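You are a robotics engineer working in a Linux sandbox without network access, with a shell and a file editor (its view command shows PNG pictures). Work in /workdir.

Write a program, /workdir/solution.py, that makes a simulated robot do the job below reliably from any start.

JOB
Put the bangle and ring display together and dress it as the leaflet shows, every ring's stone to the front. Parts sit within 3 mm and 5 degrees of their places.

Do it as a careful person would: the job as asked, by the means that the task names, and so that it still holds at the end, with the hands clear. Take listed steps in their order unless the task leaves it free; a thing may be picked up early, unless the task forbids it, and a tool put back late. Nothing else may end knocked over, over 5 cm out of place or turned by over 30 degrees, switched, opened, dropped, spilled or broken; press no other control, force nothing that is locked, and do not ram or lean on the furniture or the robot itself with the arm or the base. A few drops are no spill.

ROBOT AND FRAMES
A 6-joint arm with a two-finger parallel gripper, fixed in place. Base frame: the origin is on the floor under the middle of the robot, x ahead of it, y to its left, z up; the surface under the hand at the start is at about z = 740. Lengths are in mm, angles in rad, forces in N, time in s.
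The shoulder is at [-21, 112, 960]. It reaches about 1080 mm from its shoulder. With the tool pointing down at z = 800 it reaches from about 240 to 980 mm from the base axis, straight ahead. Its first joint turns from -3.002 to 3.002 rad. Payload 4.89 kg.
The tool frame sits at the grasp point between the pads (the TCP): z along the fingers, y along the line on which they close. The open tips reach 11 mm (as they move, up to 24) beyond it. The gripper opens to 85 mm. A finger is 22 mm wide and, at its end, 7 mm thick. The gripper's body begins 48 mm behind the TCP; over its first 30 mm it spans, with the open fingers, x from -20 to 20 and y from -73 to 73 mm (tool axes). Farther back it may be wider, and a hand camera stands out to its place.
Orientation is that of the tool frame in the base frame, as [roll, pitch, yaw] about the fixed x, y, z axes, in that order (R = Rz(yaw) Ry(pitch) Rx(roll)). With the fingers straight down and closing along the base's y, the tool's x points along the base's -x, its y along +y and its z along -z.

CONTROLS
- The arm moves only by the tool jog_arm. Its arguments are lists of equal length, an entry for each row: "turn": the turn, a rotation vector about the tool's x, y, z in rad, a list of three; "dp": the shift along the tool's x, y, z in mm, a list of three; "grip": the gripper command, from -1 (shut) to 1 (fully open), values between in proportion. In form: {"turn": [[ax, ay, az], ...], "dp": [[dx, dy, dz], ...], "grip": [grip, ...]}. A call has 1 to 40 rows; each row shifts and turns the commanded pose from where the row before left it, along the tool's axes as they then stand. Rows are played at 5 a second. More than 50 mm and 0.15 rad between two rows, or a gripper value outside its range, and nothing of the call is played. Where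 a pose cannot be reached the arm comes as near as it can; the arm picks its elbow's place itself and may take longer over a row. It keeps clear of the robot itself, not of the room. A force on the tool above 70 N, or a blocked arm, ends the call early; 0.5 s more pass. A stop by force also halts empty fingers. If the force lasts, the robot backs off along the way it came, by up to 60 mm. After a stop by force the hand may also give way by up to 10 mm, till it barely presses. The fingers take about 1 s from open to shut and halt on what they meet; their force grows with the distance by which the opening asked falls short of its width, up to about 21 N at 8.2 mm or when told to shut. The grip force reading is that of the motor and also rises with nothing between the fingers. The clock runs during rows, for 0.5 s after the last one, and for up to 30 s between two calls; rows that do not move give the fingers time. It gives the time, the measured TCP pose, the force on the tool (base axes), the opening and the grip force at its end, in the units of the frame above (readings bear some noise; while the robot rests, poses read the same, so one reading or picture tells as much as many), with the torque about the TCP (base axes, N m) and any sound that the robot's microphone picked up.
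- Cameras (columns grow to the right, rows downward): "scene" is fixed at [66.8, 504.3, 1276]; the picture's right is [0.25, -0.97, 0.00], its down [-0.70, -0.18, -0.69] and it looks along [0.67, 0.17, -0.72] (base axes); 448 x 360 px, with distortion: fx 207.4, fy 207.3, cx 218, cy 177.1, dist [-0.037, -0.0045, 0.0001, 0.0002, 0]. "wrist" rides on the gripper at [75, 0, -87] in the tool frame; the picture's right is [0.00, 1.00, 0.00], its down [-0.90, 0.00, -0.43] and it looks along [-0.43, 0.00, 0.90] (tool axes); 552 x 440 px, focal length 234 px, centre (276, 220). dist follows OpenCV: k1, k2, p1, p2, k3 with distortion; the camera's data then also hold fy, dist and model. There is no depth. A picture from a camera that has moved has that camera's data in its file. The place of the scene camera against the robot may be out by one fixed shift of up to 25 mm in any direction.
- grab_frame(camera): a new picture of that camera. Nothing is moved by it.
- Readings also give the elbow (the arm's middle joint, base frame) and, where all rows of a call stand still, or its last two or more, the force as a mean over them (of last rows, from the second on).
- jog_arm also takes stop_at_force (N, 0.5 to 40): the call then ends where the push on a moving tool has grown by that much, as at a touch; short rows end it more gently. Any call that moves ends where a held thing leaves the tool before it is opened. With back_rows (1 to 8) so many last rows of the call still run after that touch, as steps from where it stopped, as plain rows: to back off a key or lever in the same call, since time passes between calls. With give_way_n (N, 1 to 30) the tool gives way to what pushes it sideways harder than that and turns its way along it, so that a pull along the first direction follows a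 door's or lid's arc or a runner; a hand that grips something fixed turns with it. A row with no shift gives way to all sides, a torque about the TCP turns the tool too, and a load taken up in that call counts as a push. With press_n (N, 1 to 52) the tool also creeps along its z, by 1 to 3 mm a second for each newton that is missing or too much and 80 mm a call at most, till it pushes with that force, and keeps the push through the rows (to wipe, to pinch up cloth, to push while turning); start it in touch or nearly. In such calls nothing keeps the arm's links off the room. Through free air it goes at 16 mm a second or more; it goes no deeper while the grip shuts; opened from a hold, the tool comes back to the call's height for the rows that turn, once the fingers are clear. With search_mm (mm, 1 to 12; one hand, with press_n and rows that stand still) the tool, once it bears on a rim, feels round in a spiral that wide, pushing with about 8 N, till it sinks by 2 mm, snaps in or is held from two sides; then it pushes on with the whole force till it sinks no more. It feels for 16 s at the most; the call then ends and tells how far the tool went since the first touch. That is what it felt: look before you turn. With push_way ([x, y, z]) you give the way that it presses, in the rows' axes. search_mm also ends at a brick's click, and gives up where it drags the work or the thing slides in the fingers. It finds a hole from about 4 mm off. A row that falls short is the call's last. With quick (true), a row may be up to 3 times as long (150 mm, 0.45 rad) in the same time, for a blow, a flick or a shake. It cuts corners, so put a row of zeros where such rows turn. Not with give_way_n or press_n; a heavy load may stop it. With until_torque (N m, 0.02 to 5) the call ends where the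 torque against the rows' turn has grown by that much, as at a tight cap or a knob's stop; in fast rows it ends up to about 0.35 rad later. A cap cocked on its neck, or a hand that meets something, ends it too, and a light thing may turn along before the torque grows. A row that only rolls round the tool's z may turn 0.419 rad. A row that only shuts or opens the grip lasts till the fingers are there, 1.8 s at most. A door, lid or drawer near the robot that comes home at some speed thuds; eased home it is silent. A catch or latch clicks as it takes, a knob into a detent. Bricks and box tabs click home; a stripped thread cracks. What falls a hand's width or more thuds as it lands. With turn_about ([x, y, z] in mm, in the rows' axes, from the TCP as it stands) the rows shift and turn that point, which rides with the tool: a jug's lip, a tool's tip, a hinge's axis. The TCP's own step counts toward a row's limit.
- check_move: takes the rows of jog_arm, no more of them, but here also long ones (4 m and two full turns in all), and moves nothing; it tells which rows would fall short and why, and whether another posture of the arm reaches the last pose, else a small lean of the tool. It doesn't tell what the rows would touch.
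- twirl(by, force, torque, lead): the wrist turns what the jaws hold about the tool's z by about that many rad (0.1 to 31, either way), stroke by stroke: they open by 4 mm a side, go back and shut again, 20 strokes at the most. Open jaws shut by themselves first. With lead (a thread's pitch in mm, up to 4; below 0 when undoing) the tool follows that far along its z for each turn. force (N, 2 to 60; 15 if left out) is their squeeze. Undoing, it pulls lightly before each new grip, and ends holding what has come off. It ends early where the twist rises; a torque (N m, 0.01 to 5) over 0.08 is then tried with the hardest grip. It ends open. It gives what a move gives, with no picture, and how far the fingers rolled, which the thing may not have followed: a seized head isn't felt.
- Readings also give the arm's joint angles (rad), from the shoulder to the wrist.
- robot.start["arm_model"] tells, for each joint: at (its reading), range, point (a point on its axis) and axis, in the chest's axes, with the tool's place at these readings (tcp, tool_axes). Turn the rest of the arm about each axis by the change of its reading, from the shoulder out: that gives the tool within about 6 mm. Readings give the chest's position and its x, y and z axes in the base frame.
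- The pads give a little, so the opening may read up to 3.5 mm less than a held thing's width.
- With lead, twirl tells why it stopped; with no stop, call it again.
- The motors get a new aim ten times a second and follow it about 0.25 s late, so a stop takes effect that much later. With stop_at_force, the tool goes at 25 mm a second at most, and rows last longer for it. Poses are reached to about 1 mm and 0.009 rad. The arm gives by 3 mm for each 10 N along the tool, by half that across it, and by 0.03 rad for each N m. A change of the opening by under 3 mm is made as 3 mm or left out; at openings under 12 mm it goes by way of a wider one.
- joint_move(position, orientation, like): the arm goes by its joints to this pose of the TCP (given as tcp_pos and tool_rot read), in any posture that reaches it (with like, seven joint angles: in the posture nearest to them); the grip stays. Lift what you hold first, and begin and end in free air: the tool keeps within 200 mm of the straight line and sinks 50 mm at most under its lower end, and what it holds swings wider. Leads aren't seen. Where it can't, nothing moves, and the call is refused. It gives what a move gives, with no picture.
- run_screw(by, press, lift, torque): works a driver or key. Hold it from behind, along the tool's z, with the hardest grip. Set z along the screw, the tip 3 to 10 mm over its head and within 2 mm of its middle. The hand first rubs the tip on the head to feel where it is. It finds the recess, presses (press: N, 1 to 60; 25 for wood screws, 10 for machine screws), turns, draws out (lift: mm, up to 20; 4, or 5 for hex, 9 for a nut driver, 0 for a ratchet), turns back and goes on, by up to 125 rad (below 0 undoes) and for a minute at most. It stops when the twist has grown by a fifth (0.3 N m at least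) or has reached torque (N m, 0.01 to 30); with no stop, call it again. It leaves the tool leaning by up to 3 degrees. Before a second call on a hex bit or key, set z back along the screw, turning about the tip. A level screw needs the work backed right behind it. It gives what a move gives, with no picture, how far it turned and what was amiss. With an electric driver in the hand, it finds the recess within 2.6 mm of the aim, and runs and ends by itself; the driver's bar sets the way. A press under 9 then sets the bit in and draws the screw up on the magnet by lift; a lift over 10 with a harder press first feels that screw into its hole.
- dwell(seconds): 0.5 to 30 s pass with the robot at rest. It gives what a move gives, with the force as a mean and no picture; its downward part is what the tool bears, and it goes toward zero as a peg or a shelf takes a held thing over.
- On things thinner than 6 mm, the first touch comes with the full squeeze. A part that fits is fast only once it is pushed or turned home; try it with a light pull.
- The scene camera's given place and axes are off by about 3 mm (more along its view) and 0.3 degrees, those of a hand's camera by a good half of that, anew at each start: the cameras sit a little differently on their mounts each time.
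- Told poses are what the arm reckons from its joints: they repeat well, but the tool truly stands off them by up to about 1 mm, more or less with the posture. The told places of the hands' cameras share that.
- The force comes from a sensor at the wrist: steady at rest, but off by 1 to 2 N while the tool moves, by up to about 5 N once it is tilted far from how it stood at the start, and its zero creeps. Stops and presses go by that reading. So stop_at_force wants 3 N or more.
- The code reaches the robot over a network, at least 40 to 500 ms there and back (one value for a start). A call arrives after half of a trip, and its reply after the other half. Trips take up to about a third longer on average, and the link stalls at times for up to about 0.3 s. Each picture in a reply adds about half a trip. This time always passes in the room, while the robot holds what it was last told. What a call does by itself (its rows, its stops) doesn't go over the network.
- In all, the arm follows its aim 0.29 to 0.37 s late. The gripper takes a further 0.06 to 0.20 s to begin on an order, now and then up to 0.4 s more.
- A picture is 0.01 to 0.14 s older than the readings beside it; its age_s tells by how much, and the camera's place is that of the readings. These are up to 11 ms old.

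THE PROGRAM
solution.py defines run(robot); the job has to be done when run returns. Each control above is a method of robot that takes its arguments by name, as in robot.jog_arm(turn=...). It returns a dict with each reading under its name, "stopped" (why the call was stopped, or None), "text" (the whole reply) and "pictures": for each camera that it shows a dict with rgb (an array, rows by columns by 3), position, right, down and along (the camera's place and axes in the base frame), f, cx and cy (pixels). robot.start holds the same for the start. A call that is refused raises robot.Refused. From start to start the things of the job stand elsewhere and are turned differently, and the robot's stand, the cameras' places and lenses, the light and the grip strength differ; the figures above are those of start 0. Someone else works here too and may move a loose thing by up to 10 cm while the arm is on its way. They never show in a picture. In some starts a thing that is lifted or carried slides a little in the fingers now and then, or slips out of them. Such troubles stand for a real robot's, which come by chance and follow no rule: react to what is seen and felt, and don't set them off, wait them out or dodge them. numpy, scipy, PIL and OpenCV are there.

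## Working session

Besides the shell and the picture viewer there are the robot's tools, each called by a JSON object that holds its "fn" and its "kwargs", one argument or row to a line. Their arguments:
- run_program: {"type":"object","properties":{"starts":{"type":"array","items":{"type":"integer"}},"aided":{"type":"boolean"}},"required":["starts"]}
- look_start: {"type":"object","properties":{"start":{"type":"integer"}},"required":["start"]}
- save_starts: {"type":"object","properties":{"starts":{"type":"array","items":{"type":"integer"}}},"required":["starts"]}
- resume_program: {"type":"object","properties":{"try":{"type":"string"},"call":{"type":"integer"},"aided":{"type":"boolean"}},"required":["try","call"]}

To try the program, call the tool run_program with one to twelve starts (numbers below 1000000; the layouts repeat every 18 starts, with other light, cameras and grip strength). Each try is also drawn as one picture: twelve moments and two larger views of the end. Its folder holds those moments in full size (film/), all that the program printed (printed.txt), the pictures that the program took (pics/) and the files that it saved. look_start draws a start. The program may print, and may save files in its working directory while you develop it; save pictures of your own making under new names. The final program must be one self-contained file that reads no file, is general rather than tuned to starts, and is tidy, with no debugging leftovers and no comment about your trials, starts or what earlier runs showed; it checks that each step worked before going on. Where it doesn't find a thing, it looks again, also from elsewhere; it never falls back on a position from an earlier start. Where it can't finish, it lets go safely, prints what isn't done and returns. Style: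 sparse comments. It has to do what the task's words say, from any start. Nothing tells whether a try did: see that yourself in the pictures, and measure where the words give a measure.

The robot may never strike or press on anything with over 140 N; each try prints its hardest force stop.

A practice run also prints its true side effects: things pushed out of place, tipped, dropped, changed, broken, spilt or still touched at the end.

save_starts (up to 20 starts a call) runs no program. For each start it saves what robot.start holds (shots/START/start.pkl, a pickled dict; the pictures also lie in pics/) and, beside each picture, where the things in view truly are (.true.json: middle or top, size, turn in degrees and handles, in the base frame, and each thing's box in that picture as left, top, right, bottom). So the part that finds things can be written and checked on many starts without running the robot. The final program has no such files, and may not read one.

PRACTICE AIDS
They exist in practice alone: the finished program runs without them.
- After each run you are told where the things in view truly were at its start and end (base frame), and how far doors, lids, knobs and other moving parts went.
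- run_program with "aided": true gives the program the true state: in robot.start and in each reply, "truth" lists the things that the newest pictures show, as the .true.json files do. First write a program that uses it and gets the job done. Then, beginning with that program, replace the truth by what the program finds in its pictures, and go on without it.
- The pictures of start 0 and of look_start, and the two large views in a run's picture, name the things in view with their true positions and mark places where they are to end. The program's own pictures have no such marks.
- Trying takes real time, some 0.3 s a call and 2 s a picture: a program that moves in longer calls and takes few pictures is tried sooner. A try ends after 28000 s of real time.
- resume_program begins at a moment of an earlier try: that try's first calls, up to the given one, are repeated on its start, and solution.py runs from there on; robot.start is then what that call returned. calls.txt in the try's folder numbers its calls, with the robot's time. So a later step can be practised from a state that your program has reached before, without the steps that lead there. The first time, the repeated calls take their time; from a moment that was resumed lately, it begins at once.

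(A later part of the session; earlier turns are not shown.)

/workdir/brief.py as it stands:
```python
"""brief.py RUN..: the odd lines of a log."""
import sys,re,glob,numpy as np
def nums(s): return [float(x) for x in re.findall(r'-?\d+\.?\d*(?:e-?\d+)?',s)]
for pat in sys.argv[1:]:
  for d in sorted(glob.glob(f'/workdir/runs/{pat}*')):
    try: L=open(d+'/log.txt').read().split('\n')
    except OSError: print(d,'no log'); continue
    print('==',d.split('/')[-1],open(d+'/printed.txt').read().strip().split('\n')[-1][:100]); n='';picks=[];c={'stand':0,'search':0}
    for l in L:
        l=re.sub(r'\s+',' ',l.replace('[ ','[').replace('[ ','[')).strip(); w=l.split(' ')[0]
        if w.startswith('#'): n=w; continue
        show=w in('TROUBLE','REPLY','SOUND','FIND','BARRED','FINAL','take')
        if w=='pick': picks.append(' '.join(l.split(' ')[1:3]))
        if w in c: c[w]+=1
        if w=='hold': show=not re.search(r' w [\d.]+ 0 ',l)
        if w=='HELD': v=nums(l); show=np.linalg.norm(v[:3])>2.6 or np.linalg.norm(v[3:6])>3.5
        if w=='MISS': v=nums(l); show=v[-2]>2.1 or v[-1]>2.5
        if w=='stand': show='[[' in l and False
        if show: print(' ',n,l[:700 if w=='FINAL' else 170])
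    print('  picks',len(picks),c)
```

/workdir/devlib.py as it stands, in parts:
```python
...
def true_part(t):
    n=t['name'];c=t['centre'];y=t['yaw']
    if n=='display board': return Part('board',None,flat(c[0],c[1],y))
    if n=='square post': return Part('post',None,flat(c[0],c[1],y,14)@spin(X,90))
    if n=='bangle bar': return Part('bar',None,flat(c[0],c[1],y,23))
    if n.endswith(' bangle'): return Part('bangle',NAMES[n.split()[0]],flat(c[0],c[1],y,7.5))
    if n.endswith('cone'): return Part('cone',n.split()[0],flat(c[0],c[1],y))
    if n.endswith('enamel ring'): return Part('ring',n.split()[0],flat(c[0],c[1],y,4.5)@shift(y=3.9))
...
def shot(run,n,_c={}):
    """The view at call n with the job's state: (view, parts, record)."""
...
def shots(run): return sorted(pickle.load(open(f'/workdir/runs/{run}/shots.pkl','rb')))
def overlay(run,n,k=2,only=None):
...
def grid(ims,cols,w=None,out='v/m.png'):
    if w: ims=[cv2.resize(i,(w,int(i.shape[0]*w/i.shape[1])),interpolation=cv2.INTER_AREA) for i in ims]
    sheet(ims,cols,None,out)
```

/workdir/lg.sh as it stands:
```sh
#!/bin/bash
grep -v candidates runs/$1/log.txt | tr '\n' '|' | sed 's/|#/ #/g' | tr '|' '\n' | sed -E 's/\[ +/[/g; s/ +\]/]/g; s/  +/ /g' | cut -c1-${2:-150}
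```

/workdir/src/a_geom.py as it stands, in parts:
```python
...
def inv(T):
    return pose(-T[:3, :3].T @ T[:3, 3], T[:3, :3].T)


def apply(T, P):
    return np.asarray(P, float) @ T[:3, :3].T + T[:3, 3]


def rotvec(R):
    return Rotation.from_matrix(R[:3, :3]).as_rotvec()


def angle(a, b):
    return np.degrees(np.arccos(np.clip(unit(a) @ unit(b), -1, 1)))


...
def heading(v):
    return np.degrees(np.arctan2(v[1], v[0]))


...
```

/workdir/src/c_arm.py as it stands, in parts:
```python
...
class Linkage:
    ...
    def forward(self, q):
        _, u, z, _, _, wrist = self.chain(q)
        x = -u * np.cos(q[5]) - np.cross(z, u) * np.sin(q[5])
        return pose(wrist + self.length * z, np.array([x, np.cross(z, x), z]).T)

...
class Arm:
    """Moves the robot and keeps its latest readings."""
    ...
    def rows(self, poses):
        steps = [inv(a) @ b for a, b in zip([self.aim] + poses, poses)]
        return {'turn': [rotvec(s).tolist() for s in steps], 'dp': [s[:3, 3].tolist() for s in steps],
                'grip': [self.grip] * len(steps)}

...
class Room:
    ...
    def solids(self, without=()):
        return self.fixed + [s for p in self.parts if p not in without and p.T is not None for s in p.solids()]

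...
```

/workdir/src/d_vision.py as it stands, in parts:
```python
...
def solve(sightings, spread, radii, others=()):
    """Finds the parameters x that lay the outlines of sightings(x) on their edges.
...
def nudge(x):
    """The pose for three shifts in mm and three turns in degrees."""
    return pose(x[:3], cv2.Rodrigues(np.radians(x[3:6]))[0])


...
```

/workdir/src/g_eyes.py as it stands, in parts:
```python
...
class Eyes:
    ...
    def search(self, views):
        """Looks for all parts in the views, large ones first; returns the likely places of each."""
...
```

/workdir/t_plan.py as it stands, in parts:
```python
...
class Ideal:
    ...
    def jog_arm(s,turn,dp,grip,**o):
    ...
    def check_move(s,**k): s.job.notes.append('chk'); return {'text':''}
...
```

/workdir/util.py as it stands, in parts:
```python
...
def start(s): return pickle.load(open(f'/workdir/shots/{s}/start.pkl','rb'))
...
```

```bash
cd /workdir && python brief.py 016_start0 016_start7; ./lg.sh 016_start4 170 | head -90
```

```text
== 016_start0 done 1271.1
  #51 take post 4.6 24 23.9
  #56 TROUBLE post the post is not where it was
  #56 FIND post [317.38 759.79 754. ]
  #63 take post -60.0 24 23.7
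  #73 HELD post [-0.67 -0.45 -2.92] [-1.35 -0.29 -0.3 ] 90
  #168 HELD gilt bangle [-2.08 0.34 1.98] [-1.82 -0.39 2.95] 92
  #170 HELD gilt bangle [-2.04 1.1 1.96] [-1.83 0.45 2.89] 91
  #176 MISS gilt bangle [-2.83 -0.37 -0.05] 2.9 2.1
  #208 hold red bangle w 75.6 1 [0.57 0.82] [2.46 -0.03 -1.54] [0.76 -1.71 0.87]
  #208 HELD red bangle [-2.45 0.54 1.8 ] [-0.77 0.34 0.69] 90
  #210 HELD red bangle [-2.59 0.38 1.11] [-0.81 0.3 0.09] 88
  #245 hold green bangle w 75.6 1 [0.51 0.74] [2.88 0.05 -1.7 ] [0.46 -2.84 0.51]
  #245 HELD green bangle [-2.99 -0.03 1.9 ] [-0.49 -0.07 -0.04] 90
  #247 HELD green bangle [-2.37 -0.56 1.96] [-0.1 0.24 -0.17] 87
  #265 HELD green bangle [-2.47 0.17 1.27] [-2.22 0.29 1.63] 91
  #289 hold blue bangle w 75.6 1 [0.51 0.76] [2.69 -0.13 -1. ] [1.25 -1.25 1.47]
  #312 MISS blue bangle [-2.96 -0.11 0.07] 3.0 0.8
  #330 MISS blue bangle [-2.74 -0.34 0.06] 2.8 0.4
  #348 MISS blue bangle [-2.71 -0.37 0.05] 2.7 0.4
  #457 FIND orange ring None
  #535 MISS purple ring [0.48 0.25 -1.1 ] 0.8 4.3
  #571 MISS green ring [0.09 0.16 -0.74] 0.4 5.9
  #609 MISS pink ring [-0.27 0.02 0.82] 0.6 3.8
  #635 MISS blue bangle [-2.54 -0.36 0.14] 2.6 1.0
  #643 MISS green ring [-0.1 0.87 -1.39] 0.6 2.7
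  #646 FINAL board [-0.31 -0.28] pop(-0.5 0.2 0.0 y0 t180) bab(0.2 -0.4 0.0 y0 t0) gib(-0.3 0.3 0.5 y0 t90) reb(-1.4 -0.5 0.5 y0 t90) grb(0.9 0.2 0.5 y0 t90) blb(-2.6 -0.4 0.5 y0 t90) shc(-0.2 -0.4 0.0 t0) mec(0.5 -0.2 0.0 t0) tac(-0.3 -0.2 0.0 t0) mec(-0.4 0.6 0.0 t0) shc(-0.4 0.0 0.0 t0) orr(-0.0 0.7 0.0 y1 t0) blr(-0.1 0.1 -0.4 y3 t1) pur(-0.1 -0.5 0.2 y2 t3) grr(-0.2 0.3 -0.4 y0 t2)
  picks 29 {'stand': 2, 'search': 4}
== 016_start7 done 1269.3
  #104 BARRED [1.53 -0.21 2.4 2.54 2.28 0.37]
  #104 TROUBLE gilt bangle there is no free way for the arm
  #123 BARRED [1.64 -0.19 2.09 2.19 2.27 0.49]
  #123 BARRED [1.33 -0.28 2.12 2.33 1.99 -0.27]
  #123 TROUBLE gilt bangle there is no free way for the arm
  #143 TROUBLE gilt bangle there is no free way for the arm
  #242 HELD green bangle [0.89 0.55 -1.6 ] [-1.51 1.82 -2.69] 90
  #256 HELD green bangle [-3.31 -0.03 2.71] [-2.28 -0.01 3.7 ] 91
  #260 hold green bangle w 75.3 1 [0.53 0.94] [-1.28 0.61 0.42] [-0.01 -1.1 -1.06]
  #268 MISS green bangle [2.21 -0.08 0.1 ] 2.2 1.3
  #434 FIND orange ring None
  #441 BARRED [1.51 -0.21 1.92 1.53 1.8 -0.48]
  #480 MISS orange ring [-0.74 0.75 -0.79] 0.7 2.6
  #501 take blue ring 9.3 24 18.3
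  #611 MISS purple ring [-0.76 -0.25 -1.17] 1.0 3.3
  #615 FINAL board [-0.51 0.41] pop(0.4 0.2 0.0 y0 t0) bab(0.4 0.2 0.0 y0 t0) gib(-0.1 -0.9 0.5 y0 t90) reb(-0.6 -0.0 0.5 y0 t90) grb(1.9 -1.0 -0.5 y0 t90) blb(-0.4 0.8 0.5 y0 t90) shc(1.2 -0.4 0.0 t0) mec(1.1 -0.6 0.0 t0) tac(1.0 -0.8 0.0 t0) mec(0.2 -0.3 0.0 t0) shc(0.1 -0.4 0.0 t0) orr(0.6 -0.1 0.0 y1 t1) blr(1.2 0.5 -0.4 y2 t0) pur(0.4 -0.4 -0.8 y3 t1) grr(1.0 0.1 -0.4 y2 t0)
  picks 26 {'stand': 0, 'search': 2}
#4 #6 #8 #10 #12 #14 #16 #18
calibrate [0.28 0.13 -0.12 0.96 1.49 2.89 0.34 -0.04 -0.02] [0.07 -0.39 0.76] #20 #22 #24 #26 #28 #30 #32
 sight orange ring 0.27 [-8.1 -0.43 0.] [0. 0. 36.22] #35
 sight orange ring 0.21 [1.36 4.93 0.] [-0. -0. -92.85] #38
 sight orange ring 0.21 [-5.28 0.6 0.] [0. 0. -50.21] #41
 sight blue ring 0.8 [-0.07 -0.92 0.] [0. 0. -0.37] #43
 sight purple ring 0.79 [0.76 -0.97 0.] [0. 0. -0.03] #45
 sight green ring 0.14 [-2.23 -0.1 0.] [0. 0. 148.65] #47
 sight green ring 0.88 [-0.86 -0.42 0.] [0. 0. -0.19] #49
 sight pink ring 0.8 [-0.96 -0.17 0.] [0. 0. 0.07]
pick post 23.4 tilt 45 45 #53
 sight post 0.85 [-0.09 -0.05 0.] [0. 0. -0.09] #55
 sight post 0.8 [-1.04 -0.49 0.] [0. -0. 0.05]
 at [-0.62 -0.29 0.12] [-0.7 -0.5 0.4] #60
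 hold post w 27.9 0 [0.88 1.] [-0.08 0.89 -0.06] [-0. 0. 0.]
 HELD post [2.38 -1.81 2.08] [2.75 -0.92 2.05] 90 #62
 hold post w 27.9 0 [0.68 0.72] [-0.58 0.14 -0.44] [0. -0. 0.]
 HELD post [1.54 -0.88 1.86] [1.41 -0.74 1.44] 0
 align 0.0 [-0. 0. 0.] [0.] #65 #67
 stand [0.12 0.97 0.97] [(([-2.49, -21.9]), ([0.54])), (([-30.1, 3.]), ([0.53])), (([-30.11, 3.11]), ([0.44]))] #69 #71
 stand [0.98] [(([-0.08, -0.09]), ([0.09]))] #73
 hold post w 27.9 0 [0.47 0.55 0.22] [0.94 0.06 0.71] [-0. 0. -0.]
 HELD post [2.23 -0.14 3.17] [3.62 -0.08 3.9] 0
 align 0.0 [0. 0. 0.] [0.] #76 #78
 stand [0.97 0.97 0.02] [(([-0.07, 0.25]), ([-0.02])), (([-0.11, 0.24]), ([-0.03])), (([-20.1 , -21.89]), ([-0.01]))] #80
 hold post w 27.9 0 [0.35 0.44 0.43] [0.45 -0.01 0.34] [-0. 0. -0.]
 HELD post [1.44 -0.37 3.5] [2.83 -0.32 4.23] 0
 align 0.0 [0. -0. 0.] [0.]
 push 6 [0.82 1.1 22.22] [2.7 1.2 0.1]
 search None [1.42 2.2 2.42] [3.9 -2.7 6.4]
 push 25 [0.3 0.4 2.12] [1.1 1.2 3.1] #89
 align 0.94 [0.07 1.22 -0.74] [-0.66]
 sight post 0.72 [0.08 0.08 0.12] [-1.04 -0.1 0.44]
 MISS post [-0.11 0.01 0.12] 0.1 1.1
 TRUE post [-2.13 -0.47 0.] -0.9 0
 take bar -60.0 24 23.7
pick bar 21.2 tilt 28 28 #92
 sight bar 0.94 [0.3 -0.25 0.] [0. 0. -0.17] #94
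 sight bar 0.91 [-0.12 -0.26 0.] [0. 0. -0.03]
 at [0.55 -0.18 0.47] [0.4 0.4 1.5] #99
 hold bar w 43.5 0 [0.79 0.91] [0.54 0.22 0.18] [0. 0. -0.]
 HELD bar [2.85 0.29 0.33] [2.96 0.51 0.27] 0 #101
 hold bar w 43.5 0 [0.91 0.92] [0.99 -0.28 0.32] [0. -0. 0.]
 HELD bar [0.86 1.16 0.1] [1.42 0.88 0.18] 0
pick bar 23.6 tilt 0 0 #107
 sight bar 0.92 [0.1 0.59 0.] [0. 0. -0.4] #109
 sight bar 0.9 [-0.29 0.24 0.] [0. 0. 0.01]
 at [0.04 0.41 -0.38] [-0.5 -0.1 0.5] #114
 hold bar w 45.9 0 [0.8 0.97] [1.22 -0.19 1.] [-0. -0. -0.]
 HELD bar [-1.11 1.34 -0.2] [-0.01 1.14 1.27] 0 #116
 hold bar w 45.9 0 [0.83 0.99] [1.14 0.49 0.93] [-0. -0. -0.]
 HELD bar [-0.08 -0.35 -0.23] [0.93 0.15 1.17] 0
 align 0.86 [0.26 1.09 0.14] [-0.52]
 push 6 [0.8 0.37 -0.4] [-0.3 -0.5 0.9]
 push 25 [0.3 0. -0.5] [-0.6 2.4 20.7] #124
 align 0.39 [-0.67 2.06 -0.07] [-0.53]
 TRUE bar [-37.91 -63.79 173.] -119.9 20 #126 #128
 stand [0.11 0.16 0.29] [(([-1.29, 3.26]), ([-0.25])), (([-44.9 , -336.11]), ([-52.17])), (([-46.69, -355.52]), ([-46.1]))] #130 #132
 stand [0.17 0.21 0.04] [(([-0.13, 0.69]), ([-0.65])), (([-324.55, 66.59]), ([34.29])), (([-326.26, 41.89]), ([43.24]))] #134 #136
 stand [0.15 0.12 0.02] [(([0.39, 1.6]), ([-0.72])), (([254.89, -266.38]), ([81.03])), (([-284.18, 260.32]), ([-87.11]))]
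TROUBLE bar the board was not found again #138
 align 0.39 [-0.9 2.04 -0.] [-0.56]
 TRUE bar [-33.67 -64. 167.] -119.9 22
 SOUND None lbow: [156.9, -168.9, 1338.3]
joints allow a turn about the tool's z of: [2.443, -3.665]
chest position: [-0.3, -0.2, 959.9]
chest axes: [[1.0, 0.0, 0.0], [0.0, 1.0, 0.0], [0.0, 0.0, 1.0]]
heard: thud #140 #142
 stand [0.32 0.32 0.02] [(([0.25, 0.92]), ([-0.58])), (([0.25, 0.9]), ([-0.57])), (([14.62, 16.52]), ([-0.62]))] #144 #146
 stand [0.42 0.42 0.03] [(([0.35, 1.19]), ([-0.65])), (([0.31, 1.17]), ([-0.65])), (([14.97, 17.13]), ([-0.63]))] #148 #150
 stand [0.41 0.41 0.05] [(([-0.23, 1.45]), ([-0.69])), (([-0.24, 1.46]), ([-0.68])), (([22.13, 25.64]), ([-0.67]))]
TROUBLE bar the board was not found again #152
 align 0.86 [-0.47 1.8 -0.21] [-0.6]
 sight bar 0.0 [-0.1 0.1 -0.7] [0.03 -0.02 -0.08]
 TRUE bar [18.6 -38.33 -114.] -142.9 4 #154 #156
 stand [0.31 0.31 0.02] [(([0.41, 0.79]), ([-0.58])), (([0.38, 0.78]), ([-0.59])), (([16.5 , 18.31]), ([-0.61]))] #158 #160
 stand [0.42 0.42 0.03] [(([0.16, 1.19]), ([-0.62])), (([0.21, 1.14]), ([-0.66])), (([14.97, 17.22]), ([-0.61]))] #162 #164
 stand [0.41 0.41 0.05] [(([-0.13, 1.32]), ([-0.62])), (([-0.18, 1.25]), ([-0.61])), (([22.06, 25.46]), ([-0.59]))]
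TROUBLE bar the board was not found again #166
 align 0.87 [-0.37 1.82 -0.26] [-0.65]
 sight bar 0.0 [-0.14 0.13 -0.91] [0.05 -0.03 -0.11]
 TRUE bar [18.6 -38.33 -114.] -142.9 4 #168 #170
 stand [0.31 0.31 0.03] [(([0.24, 0.8]), ([-0.55])), (([0.25, 0.8]), ([-0.55])), (([13.08, 14.85]), ([-0.62]))] #172 #174
 stand [0.42 0.42 0.03] [(([0.02, 0.91]), ([-0.63])), (([-0. , 0.85]), ([-0.65])), (([14.82, 17.08]), ([-0.58]))] #176 #178
 stand [0.41 0.41 0.05] [(([-0.2 , 1.31]), ([-0.61])), (([-0.21, 1.29]), ([-0.62])), (([22.09, 25.46]), ([-0.64]))]
TROUBLE bar the board was not found again #180
 align 0.87 [-0.43 1.67 -0.24] [-0.65]
 sight bar 0.0 [0.07 -0.06 0.44] [-0.03 0.02 0.07]
 TRUE bar [18.6 -38.33 -114.] -142.9 4 #182 #184
 stand [0.31 0.31 0.02] [(([0.26, 0.93]), ([-0.58])), (([0.28, 1.]), ([-0.59])), (([16.15, 18.26]), ([-0.62]))] #186 #188
```

View /workdir/runs/016_start4/film.png

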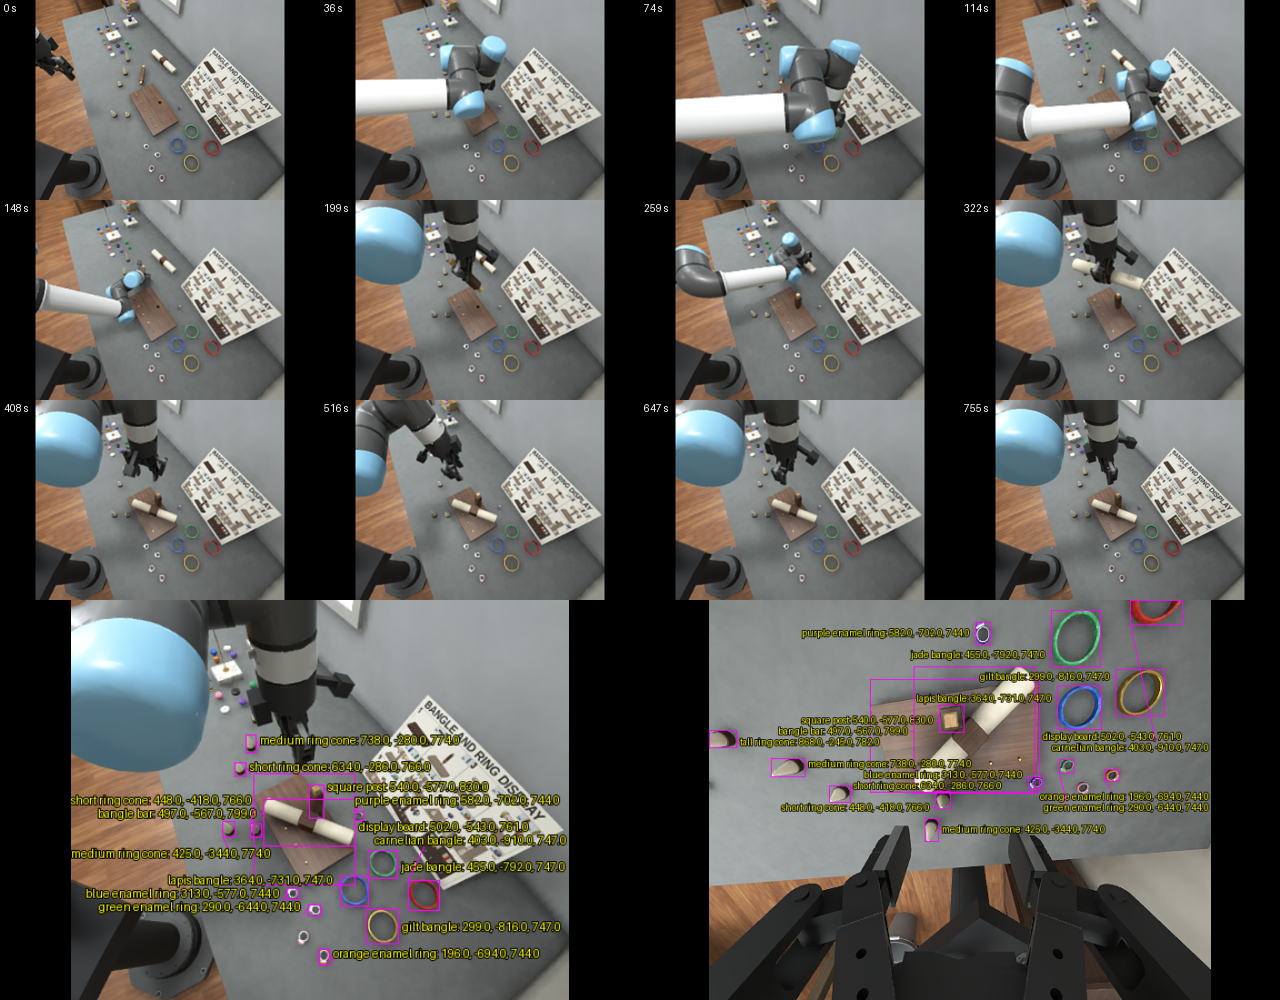

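```bash
cd /workdir && sed -n 114,126p runs/016_start4/calls.txt; python - <<'EOF'
from devlib import *
run='016_start4'
for n in (116,124,126,138): 
    r=shot(run,n)[2]; print(n,r['width'],r['grip'],r['tool'][:3,3].round(),r['grasp']['opening'])
grid([overlay(run,n,2) for n in (116,124,126,138)],2,640)
EOF
```

```text
114 291.6 s grab_frame
115 297.6 s jog_arm
116 297.8 s grab_frame
117 299.6 s jog_arm
118 302.7 s jog_arm
119 304.4 s jog_arm
120 305.6 s jog_arm
121 307.2 s jog_arm
122 309.9 s jog_arm
123 313.1 s jog_arm
124 313.3 s grab_frame
125 315.8 s jog_arm
126 316.0 s grab_frame
116 45.9 -1.0 [ 537. -580.  954.] 58.0
124 58.8 0.3647058823529412 [ 516. -508. 1088.] 58.0
126 58.8 0.3647058823529412 [ 500. -545. 1099.] 58.0
138 58.5 0.3647058823529412 [ 516. -508. 1087.] 58.0
```

View /workdir/v/m.png

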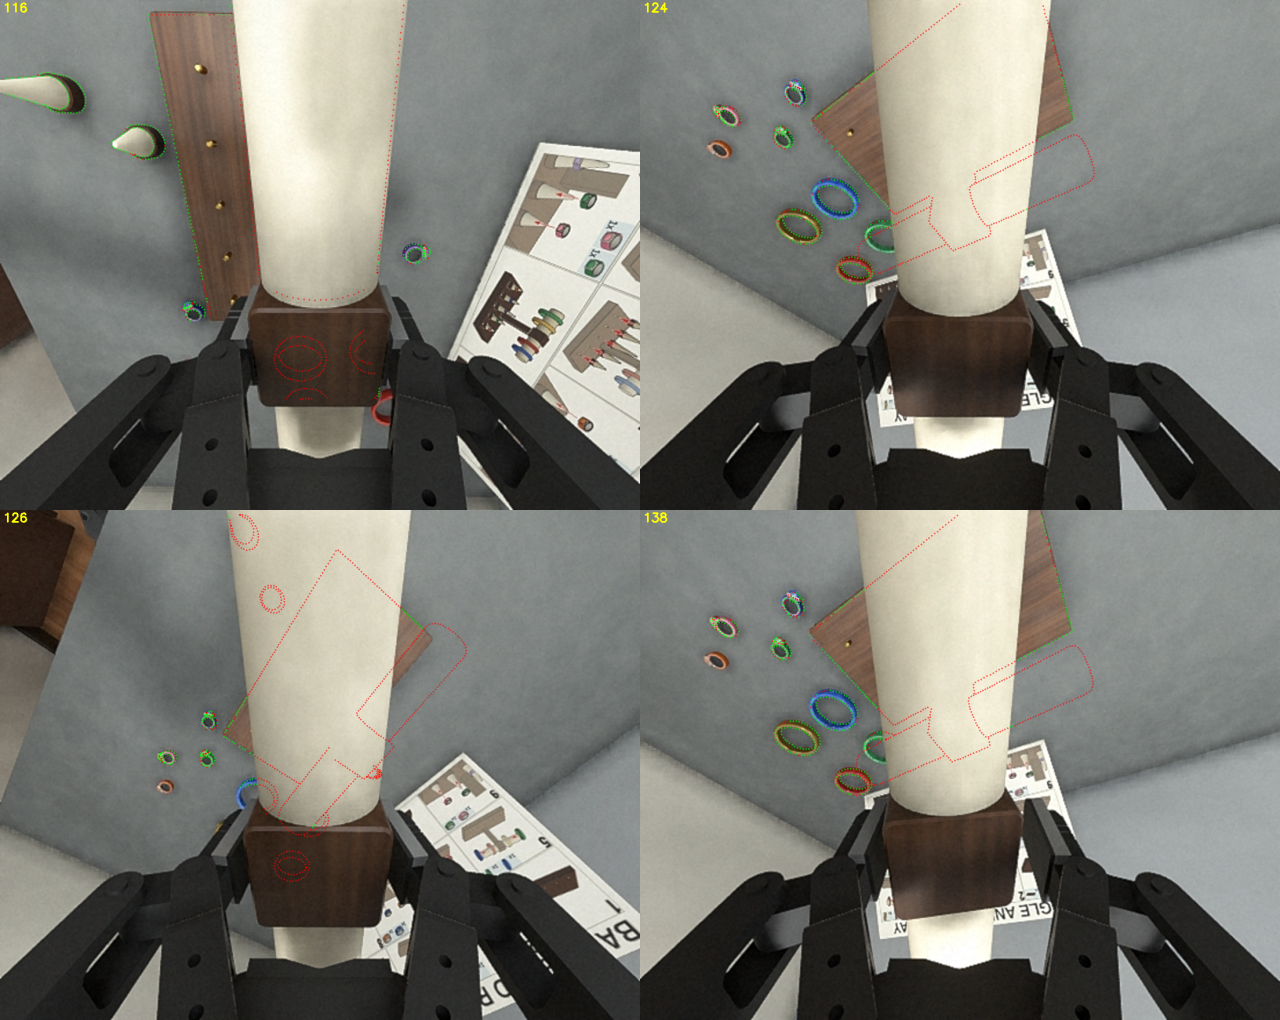

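```bash
cd /workdir && python - <<'EOF'
from devlib import *
run='016_start4'
ims=[]
for n in (116,124,130,138):
    v=shot(run,n)[0]; im=(255*(v.rgb[220:400,160:400,::-1]/255)**0.5).astype(np.uint8); ims.append(cv2.resize(im,None,fx=2.6,fy=2.6,interpolation=cv2.INTER_CUBIC))
grid(ims,2)
for n in (114,116,124,126,128,130,132,134,136,138):
    v,ps,r=shot(run,n); t=[t for t in r['truth'] if t['name']=='bangle bar'][0]
    print(n,r['width'],apply(inv(r['tool']),t['centre']).round(1),t['tilt'],round(t['yaw']-heading(r['tool'][:3,0])),round(angle(r['tool'][:3,2],-Z)))
EOF
```

```text
114 45.9 [-0.   1.1  6.7] 0 0 0
116 45.9 [0.9 0.1 6.6] 0 0 0
124 58.8 [1.  0.1 2.2] 20 0 20
126 58.8 [ 1.2 -0.3  2.3] 1 0 0
128 58.8 [-0.7 -0.2  2.4] 0 0 0
130 58.5 [ 0.2 -3.9  6.8] 8 0 0
132 58.5 [ 0.4 -5.5  7.4] 8 0 0
134 58.5 [ 0.3 -3.4  7.8] 9 0 0
136 58.5 [ 0.2 -5.6  7.4] 8 0 0
138 58.5 [ 0.8 -3.7  7.4] 22 0 20
```

View /workdir/v/m.png

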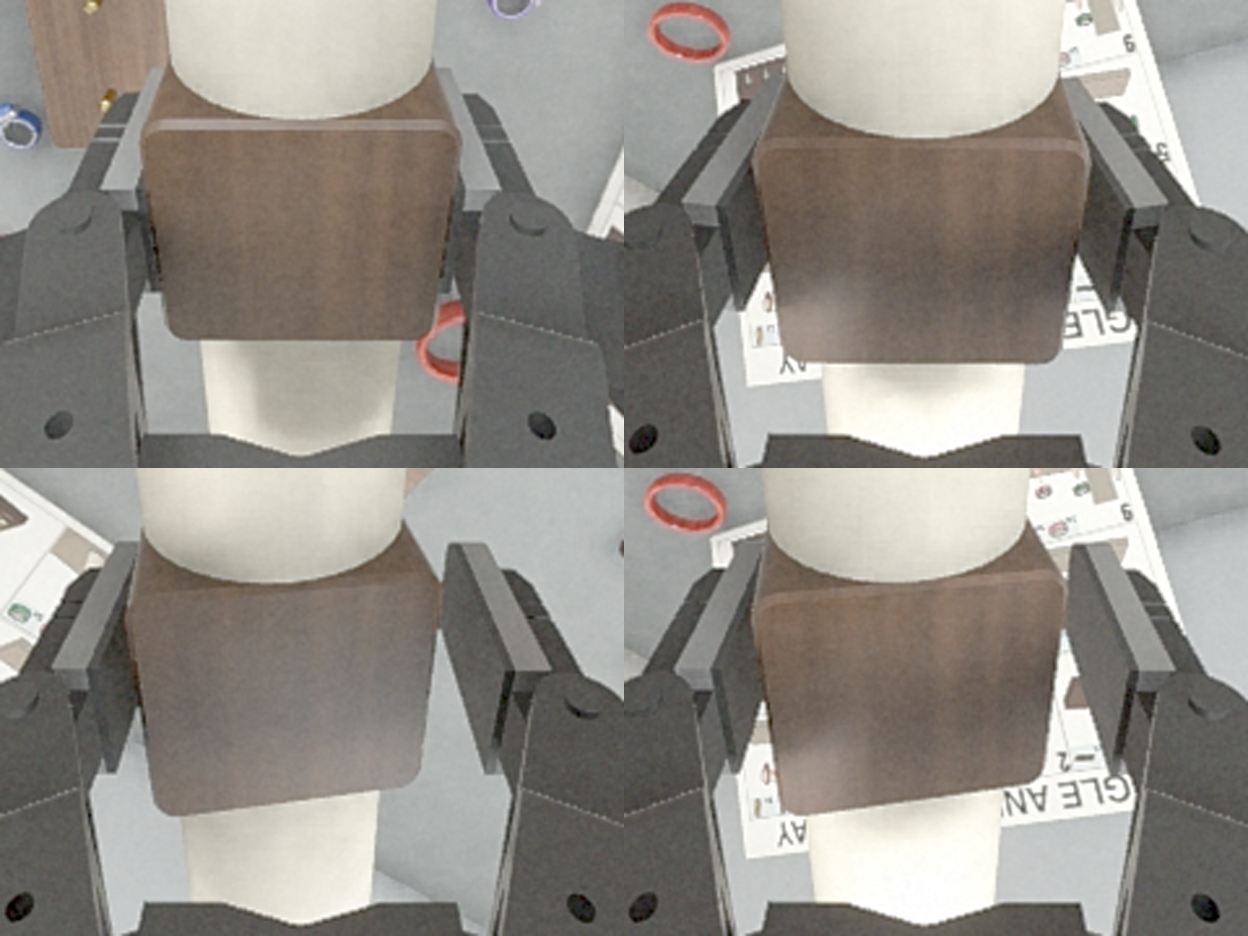

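```bash
cd /workdir && cat > solution.py <<'EOF'
import numpy as np
def run(robot):
    def j(dz,g,n=2):
        r=robot.jog_arm(turn=[[0,0,0]]*n,dp=[[0,0,dz/n]]*n,grip=[g]*n)
        r2=robot.grab_frame(camera='wrist')
        b=[t for t in r2['truth'] if t['name']=='bangle bar'][0]
        print(dz,g,r['width'],r['grip_force'],r['tcp_pos'][2],r['force'],b['centre'],b['tilt'])
    print(robot.start['tcp_pos'],robot.start['force'],robot.start['width'])
    j(0,.3647); j(-6,.3647); j(-6,.3647); j(0,.6); j(0,1); j(-20,1)
EOF
```

```text
(no output)
```

{"fn": "resume_program", "kwargs": {
  "try": "016_start4",
  "call": 120,
  "aided": true
}}

```text
start 4: the program ran to its end; ended at 316 s after 12 calls; force stops 0; side effects: none; picture: runs/017_start4/film.png
truly, at the start (base frame, mm): display board middle [533.0, -547.0, 761.0], turned -132.0 degrees; square post middle [756.0, -402.0, 754.0], turned -76.0 degrees; bangle bar middle [916.0, -514.0, 763.0], turned 52.0 degrees; jade bangle middle [455.0, -792.0, 747.0], turned -122.0 degrees; gilt bangle middle [299.0, -816.0, 747.0], turned -124.0 degrees; carnelian bangle middle [403.0, -910.0, 747.0], turned -134.0 degrees; lapis bangle middle [364.0, -731.0, 747.0], turned -129.0 degrees; short ring cone middle [634.0, -286.0, 766.0], turned 98.0 degrees; orange enamel ring middle [196.0, -694.0, 744.0], turned -77.0 degrees; medium ring cone middle [425.0, -344.0, 774.0], turned -59.0 degrees; blue enamel ring middle [313.0, -577.0, 744.0], turned 164.0 degrees; tall ring cone middle [868.0, -245.0, 782.0], turned 64.0 degrees; purple enamel ring middle [582.0, -702.0, 744.0], turned 63.0 degrees; medium ring cone middle [738.0, -280.0, 774.0], turned -4.0 degrees; green enamel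 ring middle [290.0, -644.0, 744.0], turned -177.0 degrees; short ring cone middle [448.0, -418.0, 766.0], turned -99.0 degrees
truly, at the end (base frame, mm): display board middle [502.0, -543.0, 761.0], turned -133.0 degrees; square post middle [539.0, -577.0, 830.0], turned -133.0 degrees; bangle bar middle [539.0, -577.0, 913.0], turned 47.0 degrees; jade bangle middle [455.0, -792.0, 747.0], turned -122.0 degrees; gilt bangle middle [299.0, -816.0, 747.0], turned -124.0 degrees; carnelian bangle middle [403.0, -910.0, 747.0], turned -134.0 degrees; lapis bangle middle [364.0, -731.0, 747.0], turned -129.0 degrees; orange enamel ring middle [196.0, -694.0, 744.0], turned -77.0 degrees; medium ring cone middle [425.0, -344.0, 774.0], turned -59.0 degrees; blue enamel ring middle [313.0, -577.0, 744.0], turned 164.0 degrees; purple enamel ring middle [582.0, -702.0, 744.0], turned 63.0 degrees; green enamel ring middle [290.0, -644.0, 744.0], turned -177.0 degrees; short ring cone middle [448.0, -418.0, 766.0], turned -99.0 degrees; pink enamel ring middle [221.0, -635.0, 744.0], turned -102.0 degrees; leaflet middle [650.0, -892.0, 873.0], turned -138.0 degrees
[537.9, -578.1, 919.3] [-0.3, -0.1, 0.8] 45.9
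0 0.3647 58.5 0.0 918.7 [-0.2, -0.3, -0.9] [538.0, -577.0, 917.0] 1
-6 0.3647 58.8 0.0 924.9 [-0.9, -0.4, -1.1] [538.0, -577.0, 923.0] 0
-6 0.3647 58.8 0.1 931.0 [-0.6, -0.4, -1.2] [538.0, -577.0, 929.0] 1
0 0.6 68.0 0.1 930.1 [2.0, -2.2, -3.3] [534.0, -573.0, 928.0] 3
0 1 85.3 0.7 929.8 [-0.1, -0.3, 1.1] [540.0, -578.0, 913.0] 1
-20 1 85.3 0.0 951.2 [-0.4, -0.3, -0.3] [539.0, -577.0, 913.0] 0
```

```bash
cd /workdir && ./lg.sh 016_start0 170 > /tmp/l.txt; grep -n "pick post" /tmp/l.txt | head -3; awk '/take post 4/,/hold post/' /tmp/l.txt | head -14; echo; awk '/pick blue bangle/,/pick short cone/' /tmp/l.txt | head -62
```

```text
12:pick post 21.5 tilt 9 9 #56
18:pick post 18.9 tilt 16 16 #66
26:pick post 23.8 tilt 45 45 #81
 take post 4.6 24 23.9
pick post 21.5 tilt 9 9 #56
 sight post 0.12 [6.33 -3.04 0.] [-0. -0. -0.31]
TROUBLE post the post is not where it was
FIND post [317.38 759.79 754.] #59 #61 #63
 sight post 0.86 [0. -0.12 0.] [0. 0. 0.05]
 take post -60.0 24 23.7
pick post 18.9 tilt 16 16 #66
 sight post 0.75 [-0.21 -0.13 0.] [0. -0. -0.] #68
 sight post 0.71 [0.1 0.05 0.] [-0. 0. -0.05]
 at [0.05 -0. -0.03] [-0.5 0.9 0.4] #73
 hold post w 28.1 0 [0.72 0.84] [-0.7 0.16 -0.48] [-0. -0. 0.]

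pick blue bangle 22.8 tilt 50 48 #276
 sight blue bangle 0.67 [-0.2 0.11 0.] [0. 0. -0.] #278
 sight blue bangle 0.57 [0.16 0.04 0.] [0. 0. 0.]
 at [0.42 -0.35 0.14] [-0.1 -0.3 0.6] #283
 hold blue bangle w 75.6 0 [0.72 0.77] [0.63 0.33 0.52] [0. 0. -0.]
 HELD blue bangle [-0.23 -0.33 -0.2] [-0.06 -0. 0.47] 0 #287
 hold blue bangle w 75.6 0 [0.64 0.84] [0.78 -0.84 0.65] [-0. 0. 0.]
 HELD blue bangle [-0.35 1.43 -0.13] [-0.03 0.6 0.66] 90
 align 0.63 [-0.03 -0.32 3.08] [-0.18] #289
 hold blue bangle w 75.6 1 [0.51 0.76] [2.69 -0.13 -1.] [1.25 -1.25 1.47]
 HELD blue bangle [-1.85 0.12 1.62] [0.3 -0.29 0.61] 90
 align 0.6 [0.26 0.17 2.98] [-0.1]
 hung False [0.41 -0.11 -0.28] [-0.2 0.2 -0.2]
pick blue bangle 12.0 tilt 0 0 #297
 sight blue bangle 0.85 [2.78 2.22 0.19] [-0.2 0.23 0.88] #299
 sight blue bangle 0.87 [-0.15 -0.01 0.59] [0.11 -0.11 0.12]
 at [0.12 0.06 0.09] [-0.1 1. -0.2] #304
 hold blue bangle w 75.2 0 [0.75 0.76] [0.41 -0.54 0.34] [-0. -0. -0.]
 HELD blue bangle [-0.67 0.34 0.64] [-0.37 -0.2 1.1] 90 #306
 hold blue bangle w 75.2 0 [0.7 0.7] [0.53 -0.24 0.44] [0. 0. 0.]
 HELD blue bangle [-0.9 0.63 0.15] [-0.49 0.38 0.7] 90
 align 0.74 [1.28 1.62 1.9] [0.21]
 hung False [0.43 0.13 -0.5] [-0.2 1.4 0.7] #312
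 align 0.9 [-0.43 0.31 0.06] [0.06]
 sight blue bangle 0.79 [2.13 2.06 0.07] [0.49 -0.55 -0.33]
 MISS blue bangle [-2.96 -0.11 0.07] 3.0 0.8
 TRUE blue bangle [-2.36 -1.26 0.5] -89.8 90
pick blue bangle 11.8 tilt 15 15 #315
 sight blue bangle 0.84 [-1.01 -0.66 0.25] [-1. 1.11 0.28] #317
 sight blue bangle 0.87 [-0.27 -0.07 0.3] [0.16 -0.18 -0.01]
 at [-0.25 0.22 0.17] [-0.1 0.9 -0.2] #322
 hold blue bangle w 75.9 0 [0.72 0.77] [0.47 -0.59 0.39] [0. -0. 0.]
 HELD blue bangle [-0.87 0.51 -0.28] [-0.15 -0.07 0.23] 90 #324
 hold blue bangle w 75.9 0 [0.72 0.74] [0.06 -0.53 0.05] [-0. 0. 0.]
 HELD blue bangle [-1.15 0.34 0.61] [-0.84 -0.19 0.78] 90
 align 0.75 [1.57 1.57 2.13] [0.3]
 hung False [-0.1 -0.07 -0.98] [-0.5 1.6 0.4] #330
 align 0.89 [-0.05 0.49 -0.4] [0.07]
 sight blue bangle 0.77 [1.82 2.08 0.06] [0.15 -0.16 0.31]
 MISS blue bangle [-2.74 -0.34 0.06] 2.8 0.4
 TRUE blue bangle [-2.36 -1.26 0.5] -89.8 90
pick blue bangle 11.8 tilt 15 15 #333
 sight blue bangle 0.84 [-0.65 -0.63 0.28] [-0.65 0.72 -0.06] #335
 sight blue bangle 0.86 [-0.42 -0.01 0.29] [0.15 -0.16 -0.13]
 at [0.08 -0.4 0.44] [-0.5 1.7 -0.3] #340
 hold blue bangle w 75.9 0 [0.73 0.78] [0.77 -0.24 0.63] [0. 0. -0.]
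 HELD blue bangle [-0.76 0.51 0.27] [-0.06 0.27 0.76] 90 #342
 hold blue bangle w 75.9 0 [0.73 0.78] [0.63 -0.35 0.52] [-0. -0. -0.]
 HELD blue bangle [-0.78 0.64 0.18] [-0.23 0.29 0.54] 91
 align 0.77 [1.21 1.25 2.31] [0.31]
 hung False [0.32 0.21 -0.81] [-0.1 1.3 0.5] #348
 align 0.89 [-0.23 0.5 -0.22] [-0.04]
 sight blue bangle 0.73 [1.78 2.08 0.05] [0.14 -0.15 0.34]
 MISS blue bangle [-2.71 -0.37 0.05] 2.7 0.4
 TRUE blue bangle [-2.36 -1.26 0.5] -89.8 90
pick short cone 23.8 tilt 28 28 #352
```

```bash
cd /workdir && python - <<'EOF'
from devlib import *
run='016_start4'
ims=[]
for n in (60,62,73,80):
    v,ps,r=shot(run,n); t=[t for t in r['truth'] if t['name']=='square post'][0]; print(n,t['centre'],t['yaw'],t['tilt'],ps[2].T[:3,3].round(1),round(angle(ps[2].T[:3,2],Z),1))
    ims.append(overlay(run,n,2))
grid(ims,2,700)
EOF
```

```text
60 [756.0, -402.0, 779.0] 126.0 90 [ 753.2 -403.5  778.8] 90.0
62 [566.0, -581.0, 862.0] -133.0 0 [ 567.4 -581.9  863.8] 0.0
73 [538.0, -578.0, 859.0] -132.0 0 [ 538.4 -577.8  864.7] 0.0
80 [537.0, -579.0, 862.0] -132.0 0 [ 538.2 -578.2  865.5] 0.1
```

View /workdir/v/m.png

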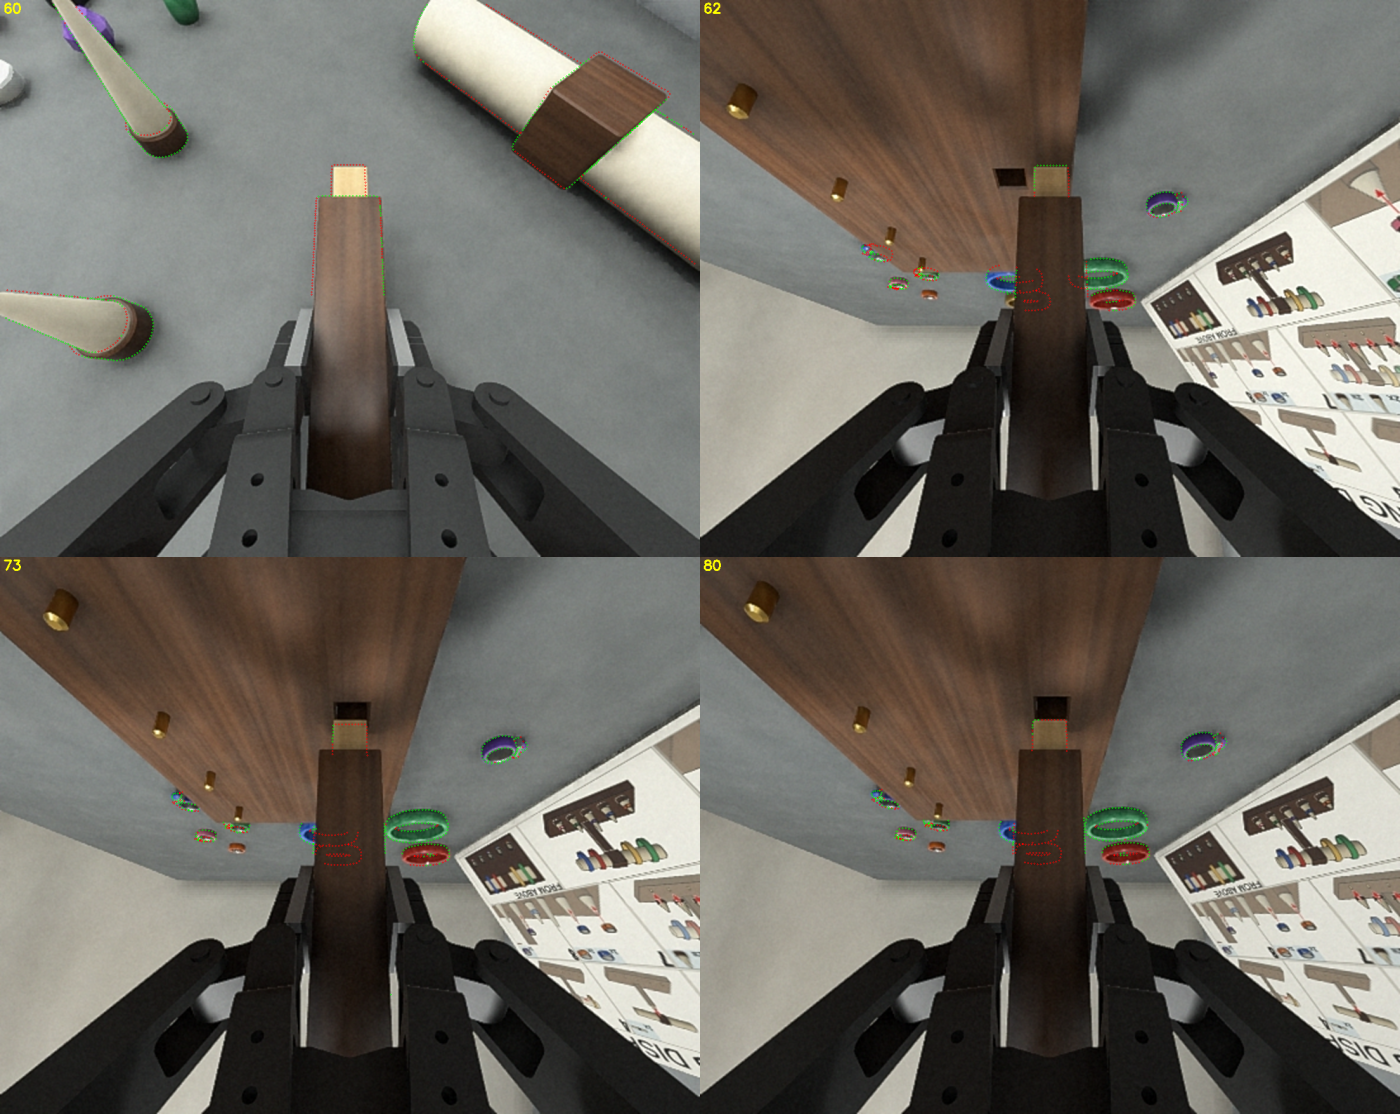

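```bash
cd /workdir && cat > t_cal4.py <<'EOF'
from devlib import *
import sys
np.set_printoptions(suppress=True,linewidth=200,precision=2)
for run in sys.argv[1:]:
    ns=shots(run); data=[]
    for n in ns:
        v,ps,r=shot(run,n)
        if r['held'] is not None or len(data)>60: continue
        tp=[true_part(t) for t in r['truth'] if t['centre'][2]<790 and t['tilt'] in (0,90) and abs(t.get('foot_top_z',[740])[0]-740)<1]
        tp=[p for p in tp if p is not None and p.kind!='ring']
        data.append((v,tp,[s for p in ps[1:] if p.T is not None and p.mounted for s in p.solids()]))
    fix=r['fix']; print(run,'mine',fix[:3,3],np.degrees(rotvec(fix)))
    for name,sel in (('all',lambda p,d:True),('near',lambda p,d:d<230),('far',lambda p,d:230<d<520),('board',lambda p,d:p.kind=='board' and d<520),('notboard',lambda p,d:p.kind!='board' and d<520)):
        items=[(v,p) for v,tp,o in data if not o for p in tp if sel(p,np.linalg.norm(p.T[:3,3]-v.camera[:3,3]))]
        if len(items)<3: continue
        x=solve(lambda x:[(v,p.shape,inv(v.told@nudge(x))@p.T) for v,p in items],(4,4,4,.5,.5,.5),(5,3,2,2))
        print('  ',name,len(items),x)
EOF
python t_cal4.py 016_start4 016_start0 016_start7 013_start13; grep -h calibrate runs/01[3-6]*/log.txt
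```

```text
016_start4 mine [1.03 1.11 3.65] [ 0.34 -0.04 -0.02]
   all 288 [-0.6  -2.78  1.6  -0.27  0.17 -0.1 ]
   near 9 [-0.41 -1.18  2.13  0.39  0.05 -0.03]
   far 175 [-0.36 -0.59  1.37  0.04  0.16 -0.06]
   board 21 [ 0.5   0.03  1.4   0.15  0.12 -0.19]
   notboard 163 [-0.83 -2.91  1.61 -0.29  0.2  -0.12]
016_start0 mine [-1.09  0.02 -1.49] [ 0.06 -0.01  0.13]
   all 360 [-0.56  1.02 -1.28  0.11 -0.06  0.02]
   near 24 [-0.43  1.59 -1.8   0.5  -0.04  0.05]
   far 222 [-0.69  1.11 -1.08  0.12 -0.04  0.01]
   board 28 [-0.68  2.13 -1.63  0.25 -0.12  0.3 ]
   notboard 218 [-0.63  0.7  -1.29  0.05 -0.03 -0.01]
016_start7 mine [-0.61  1.69  3.97] [-0.09  0.01 -0.13]
   all 276 [ 0.34  2.89  3.41  0.15 -0.25  0.28]
   near 11 [ 0.47  2.4   2.43  0.05 -0.14  0.15]
   far 164 [ 0.13  1.81  3.38  0.01 -0.22  0.28]
   board 21 [-1.05  1.15  4.   -0.07 -0.1   0.29]
   notboard 154 [ 0.6   3.01  3.2   0.16 -0.27  0.29]
013_start13 mine [1.32 0.65 3.03] [0.1  0.02 0.09]
   all 348 [ 1.37  0.36  1.87 -0.08 -0.18  0.19]
   near 25 [ 1.42  0.8   2.11  0.02 -0.16  0.01]
   far 185 [ 1.15  0.74  1.88  0.   -0.16  0.23]
   board 23 [ 0.73  0.97  2.6   0.03 -0.1   0.22]
   notboard 187 [ 1.38  0.69  1.75  0.01 -0.19  0.18]
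calibrate [-0.3  -0.01 -0.23 -1.06  0.61 -1.62  0.03 -0.03  0.15] [ 0.02 -0.64  0.14]
calibrate [-0.06  0.33 -0.01  0.06  1.48  2.48  0.1   0.02  0.09] [ 1.26 -0.83  0.56]
calibrate [-0.26 -0.2  -0.25 -1.18  0.49 -1.6   0.06 -0.01  0.13] [ 0.09 -0.47  0.11]
calibrate [ 0.28  0.13 -0.12  0.96  1.49  2.89  0.34 -0.04 -0.02] [ 0.07 -0.39  0.76]
calibrate [-0.79  2.    0.06 -1.1   1.09  3.44 -0.09  0.01 -0.13] [0.49 0.6  0.52]
```

```bash
cd /workdir && cat src/a_geom.py src/b_parts.py src/c_arm.py src/d_vision.py > solution.py && cat >> solution.py <<'EOF'

def run(robot):
    arm=Arm(robot); L=arm.links; out=[]
    print({k:(v if not isinstance(v,(dict,list)) else '..') for k,v in robot.start.items() if k not in('text','pictures')}.keys() if 0 else '')
    for elbow in (1.8,2.3):
        row=[]
        for pan in np.arange(-2.4,2.5,0.3):
            def Q(lift): return np.array([pan,lift,elbow,lift+elbow,np.pi/2,0.])
            lifts=np.arange(0.2,-0.75,-0.04)
            qs=[arm.q+(Q(0.2)-arm.q)*t for t in np.linspace(0,1,13)[1:-1]]+[Q(l) for l in lifts]
            try: t=robot.check_move(**arm.rows([L.forward(q) for q in qs]))['text']
            except robot.Refused as e: row.append('R'); continue
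            m=re.search(r'fall short: row (\d+)',t)
            row.append('%.1f:%s'%(pan,'%.2f'%qs[int(m.group(1))-1][1] if m else '-'))
            if m and len(out)<1: out.append(t[:300])
        open('log.txt','a').write(f'{elbow} '+' '.join(row)+'\n')
    open('log.txt','a').write(str(out)+'\n')
EOF
```

```text
(no output)
```

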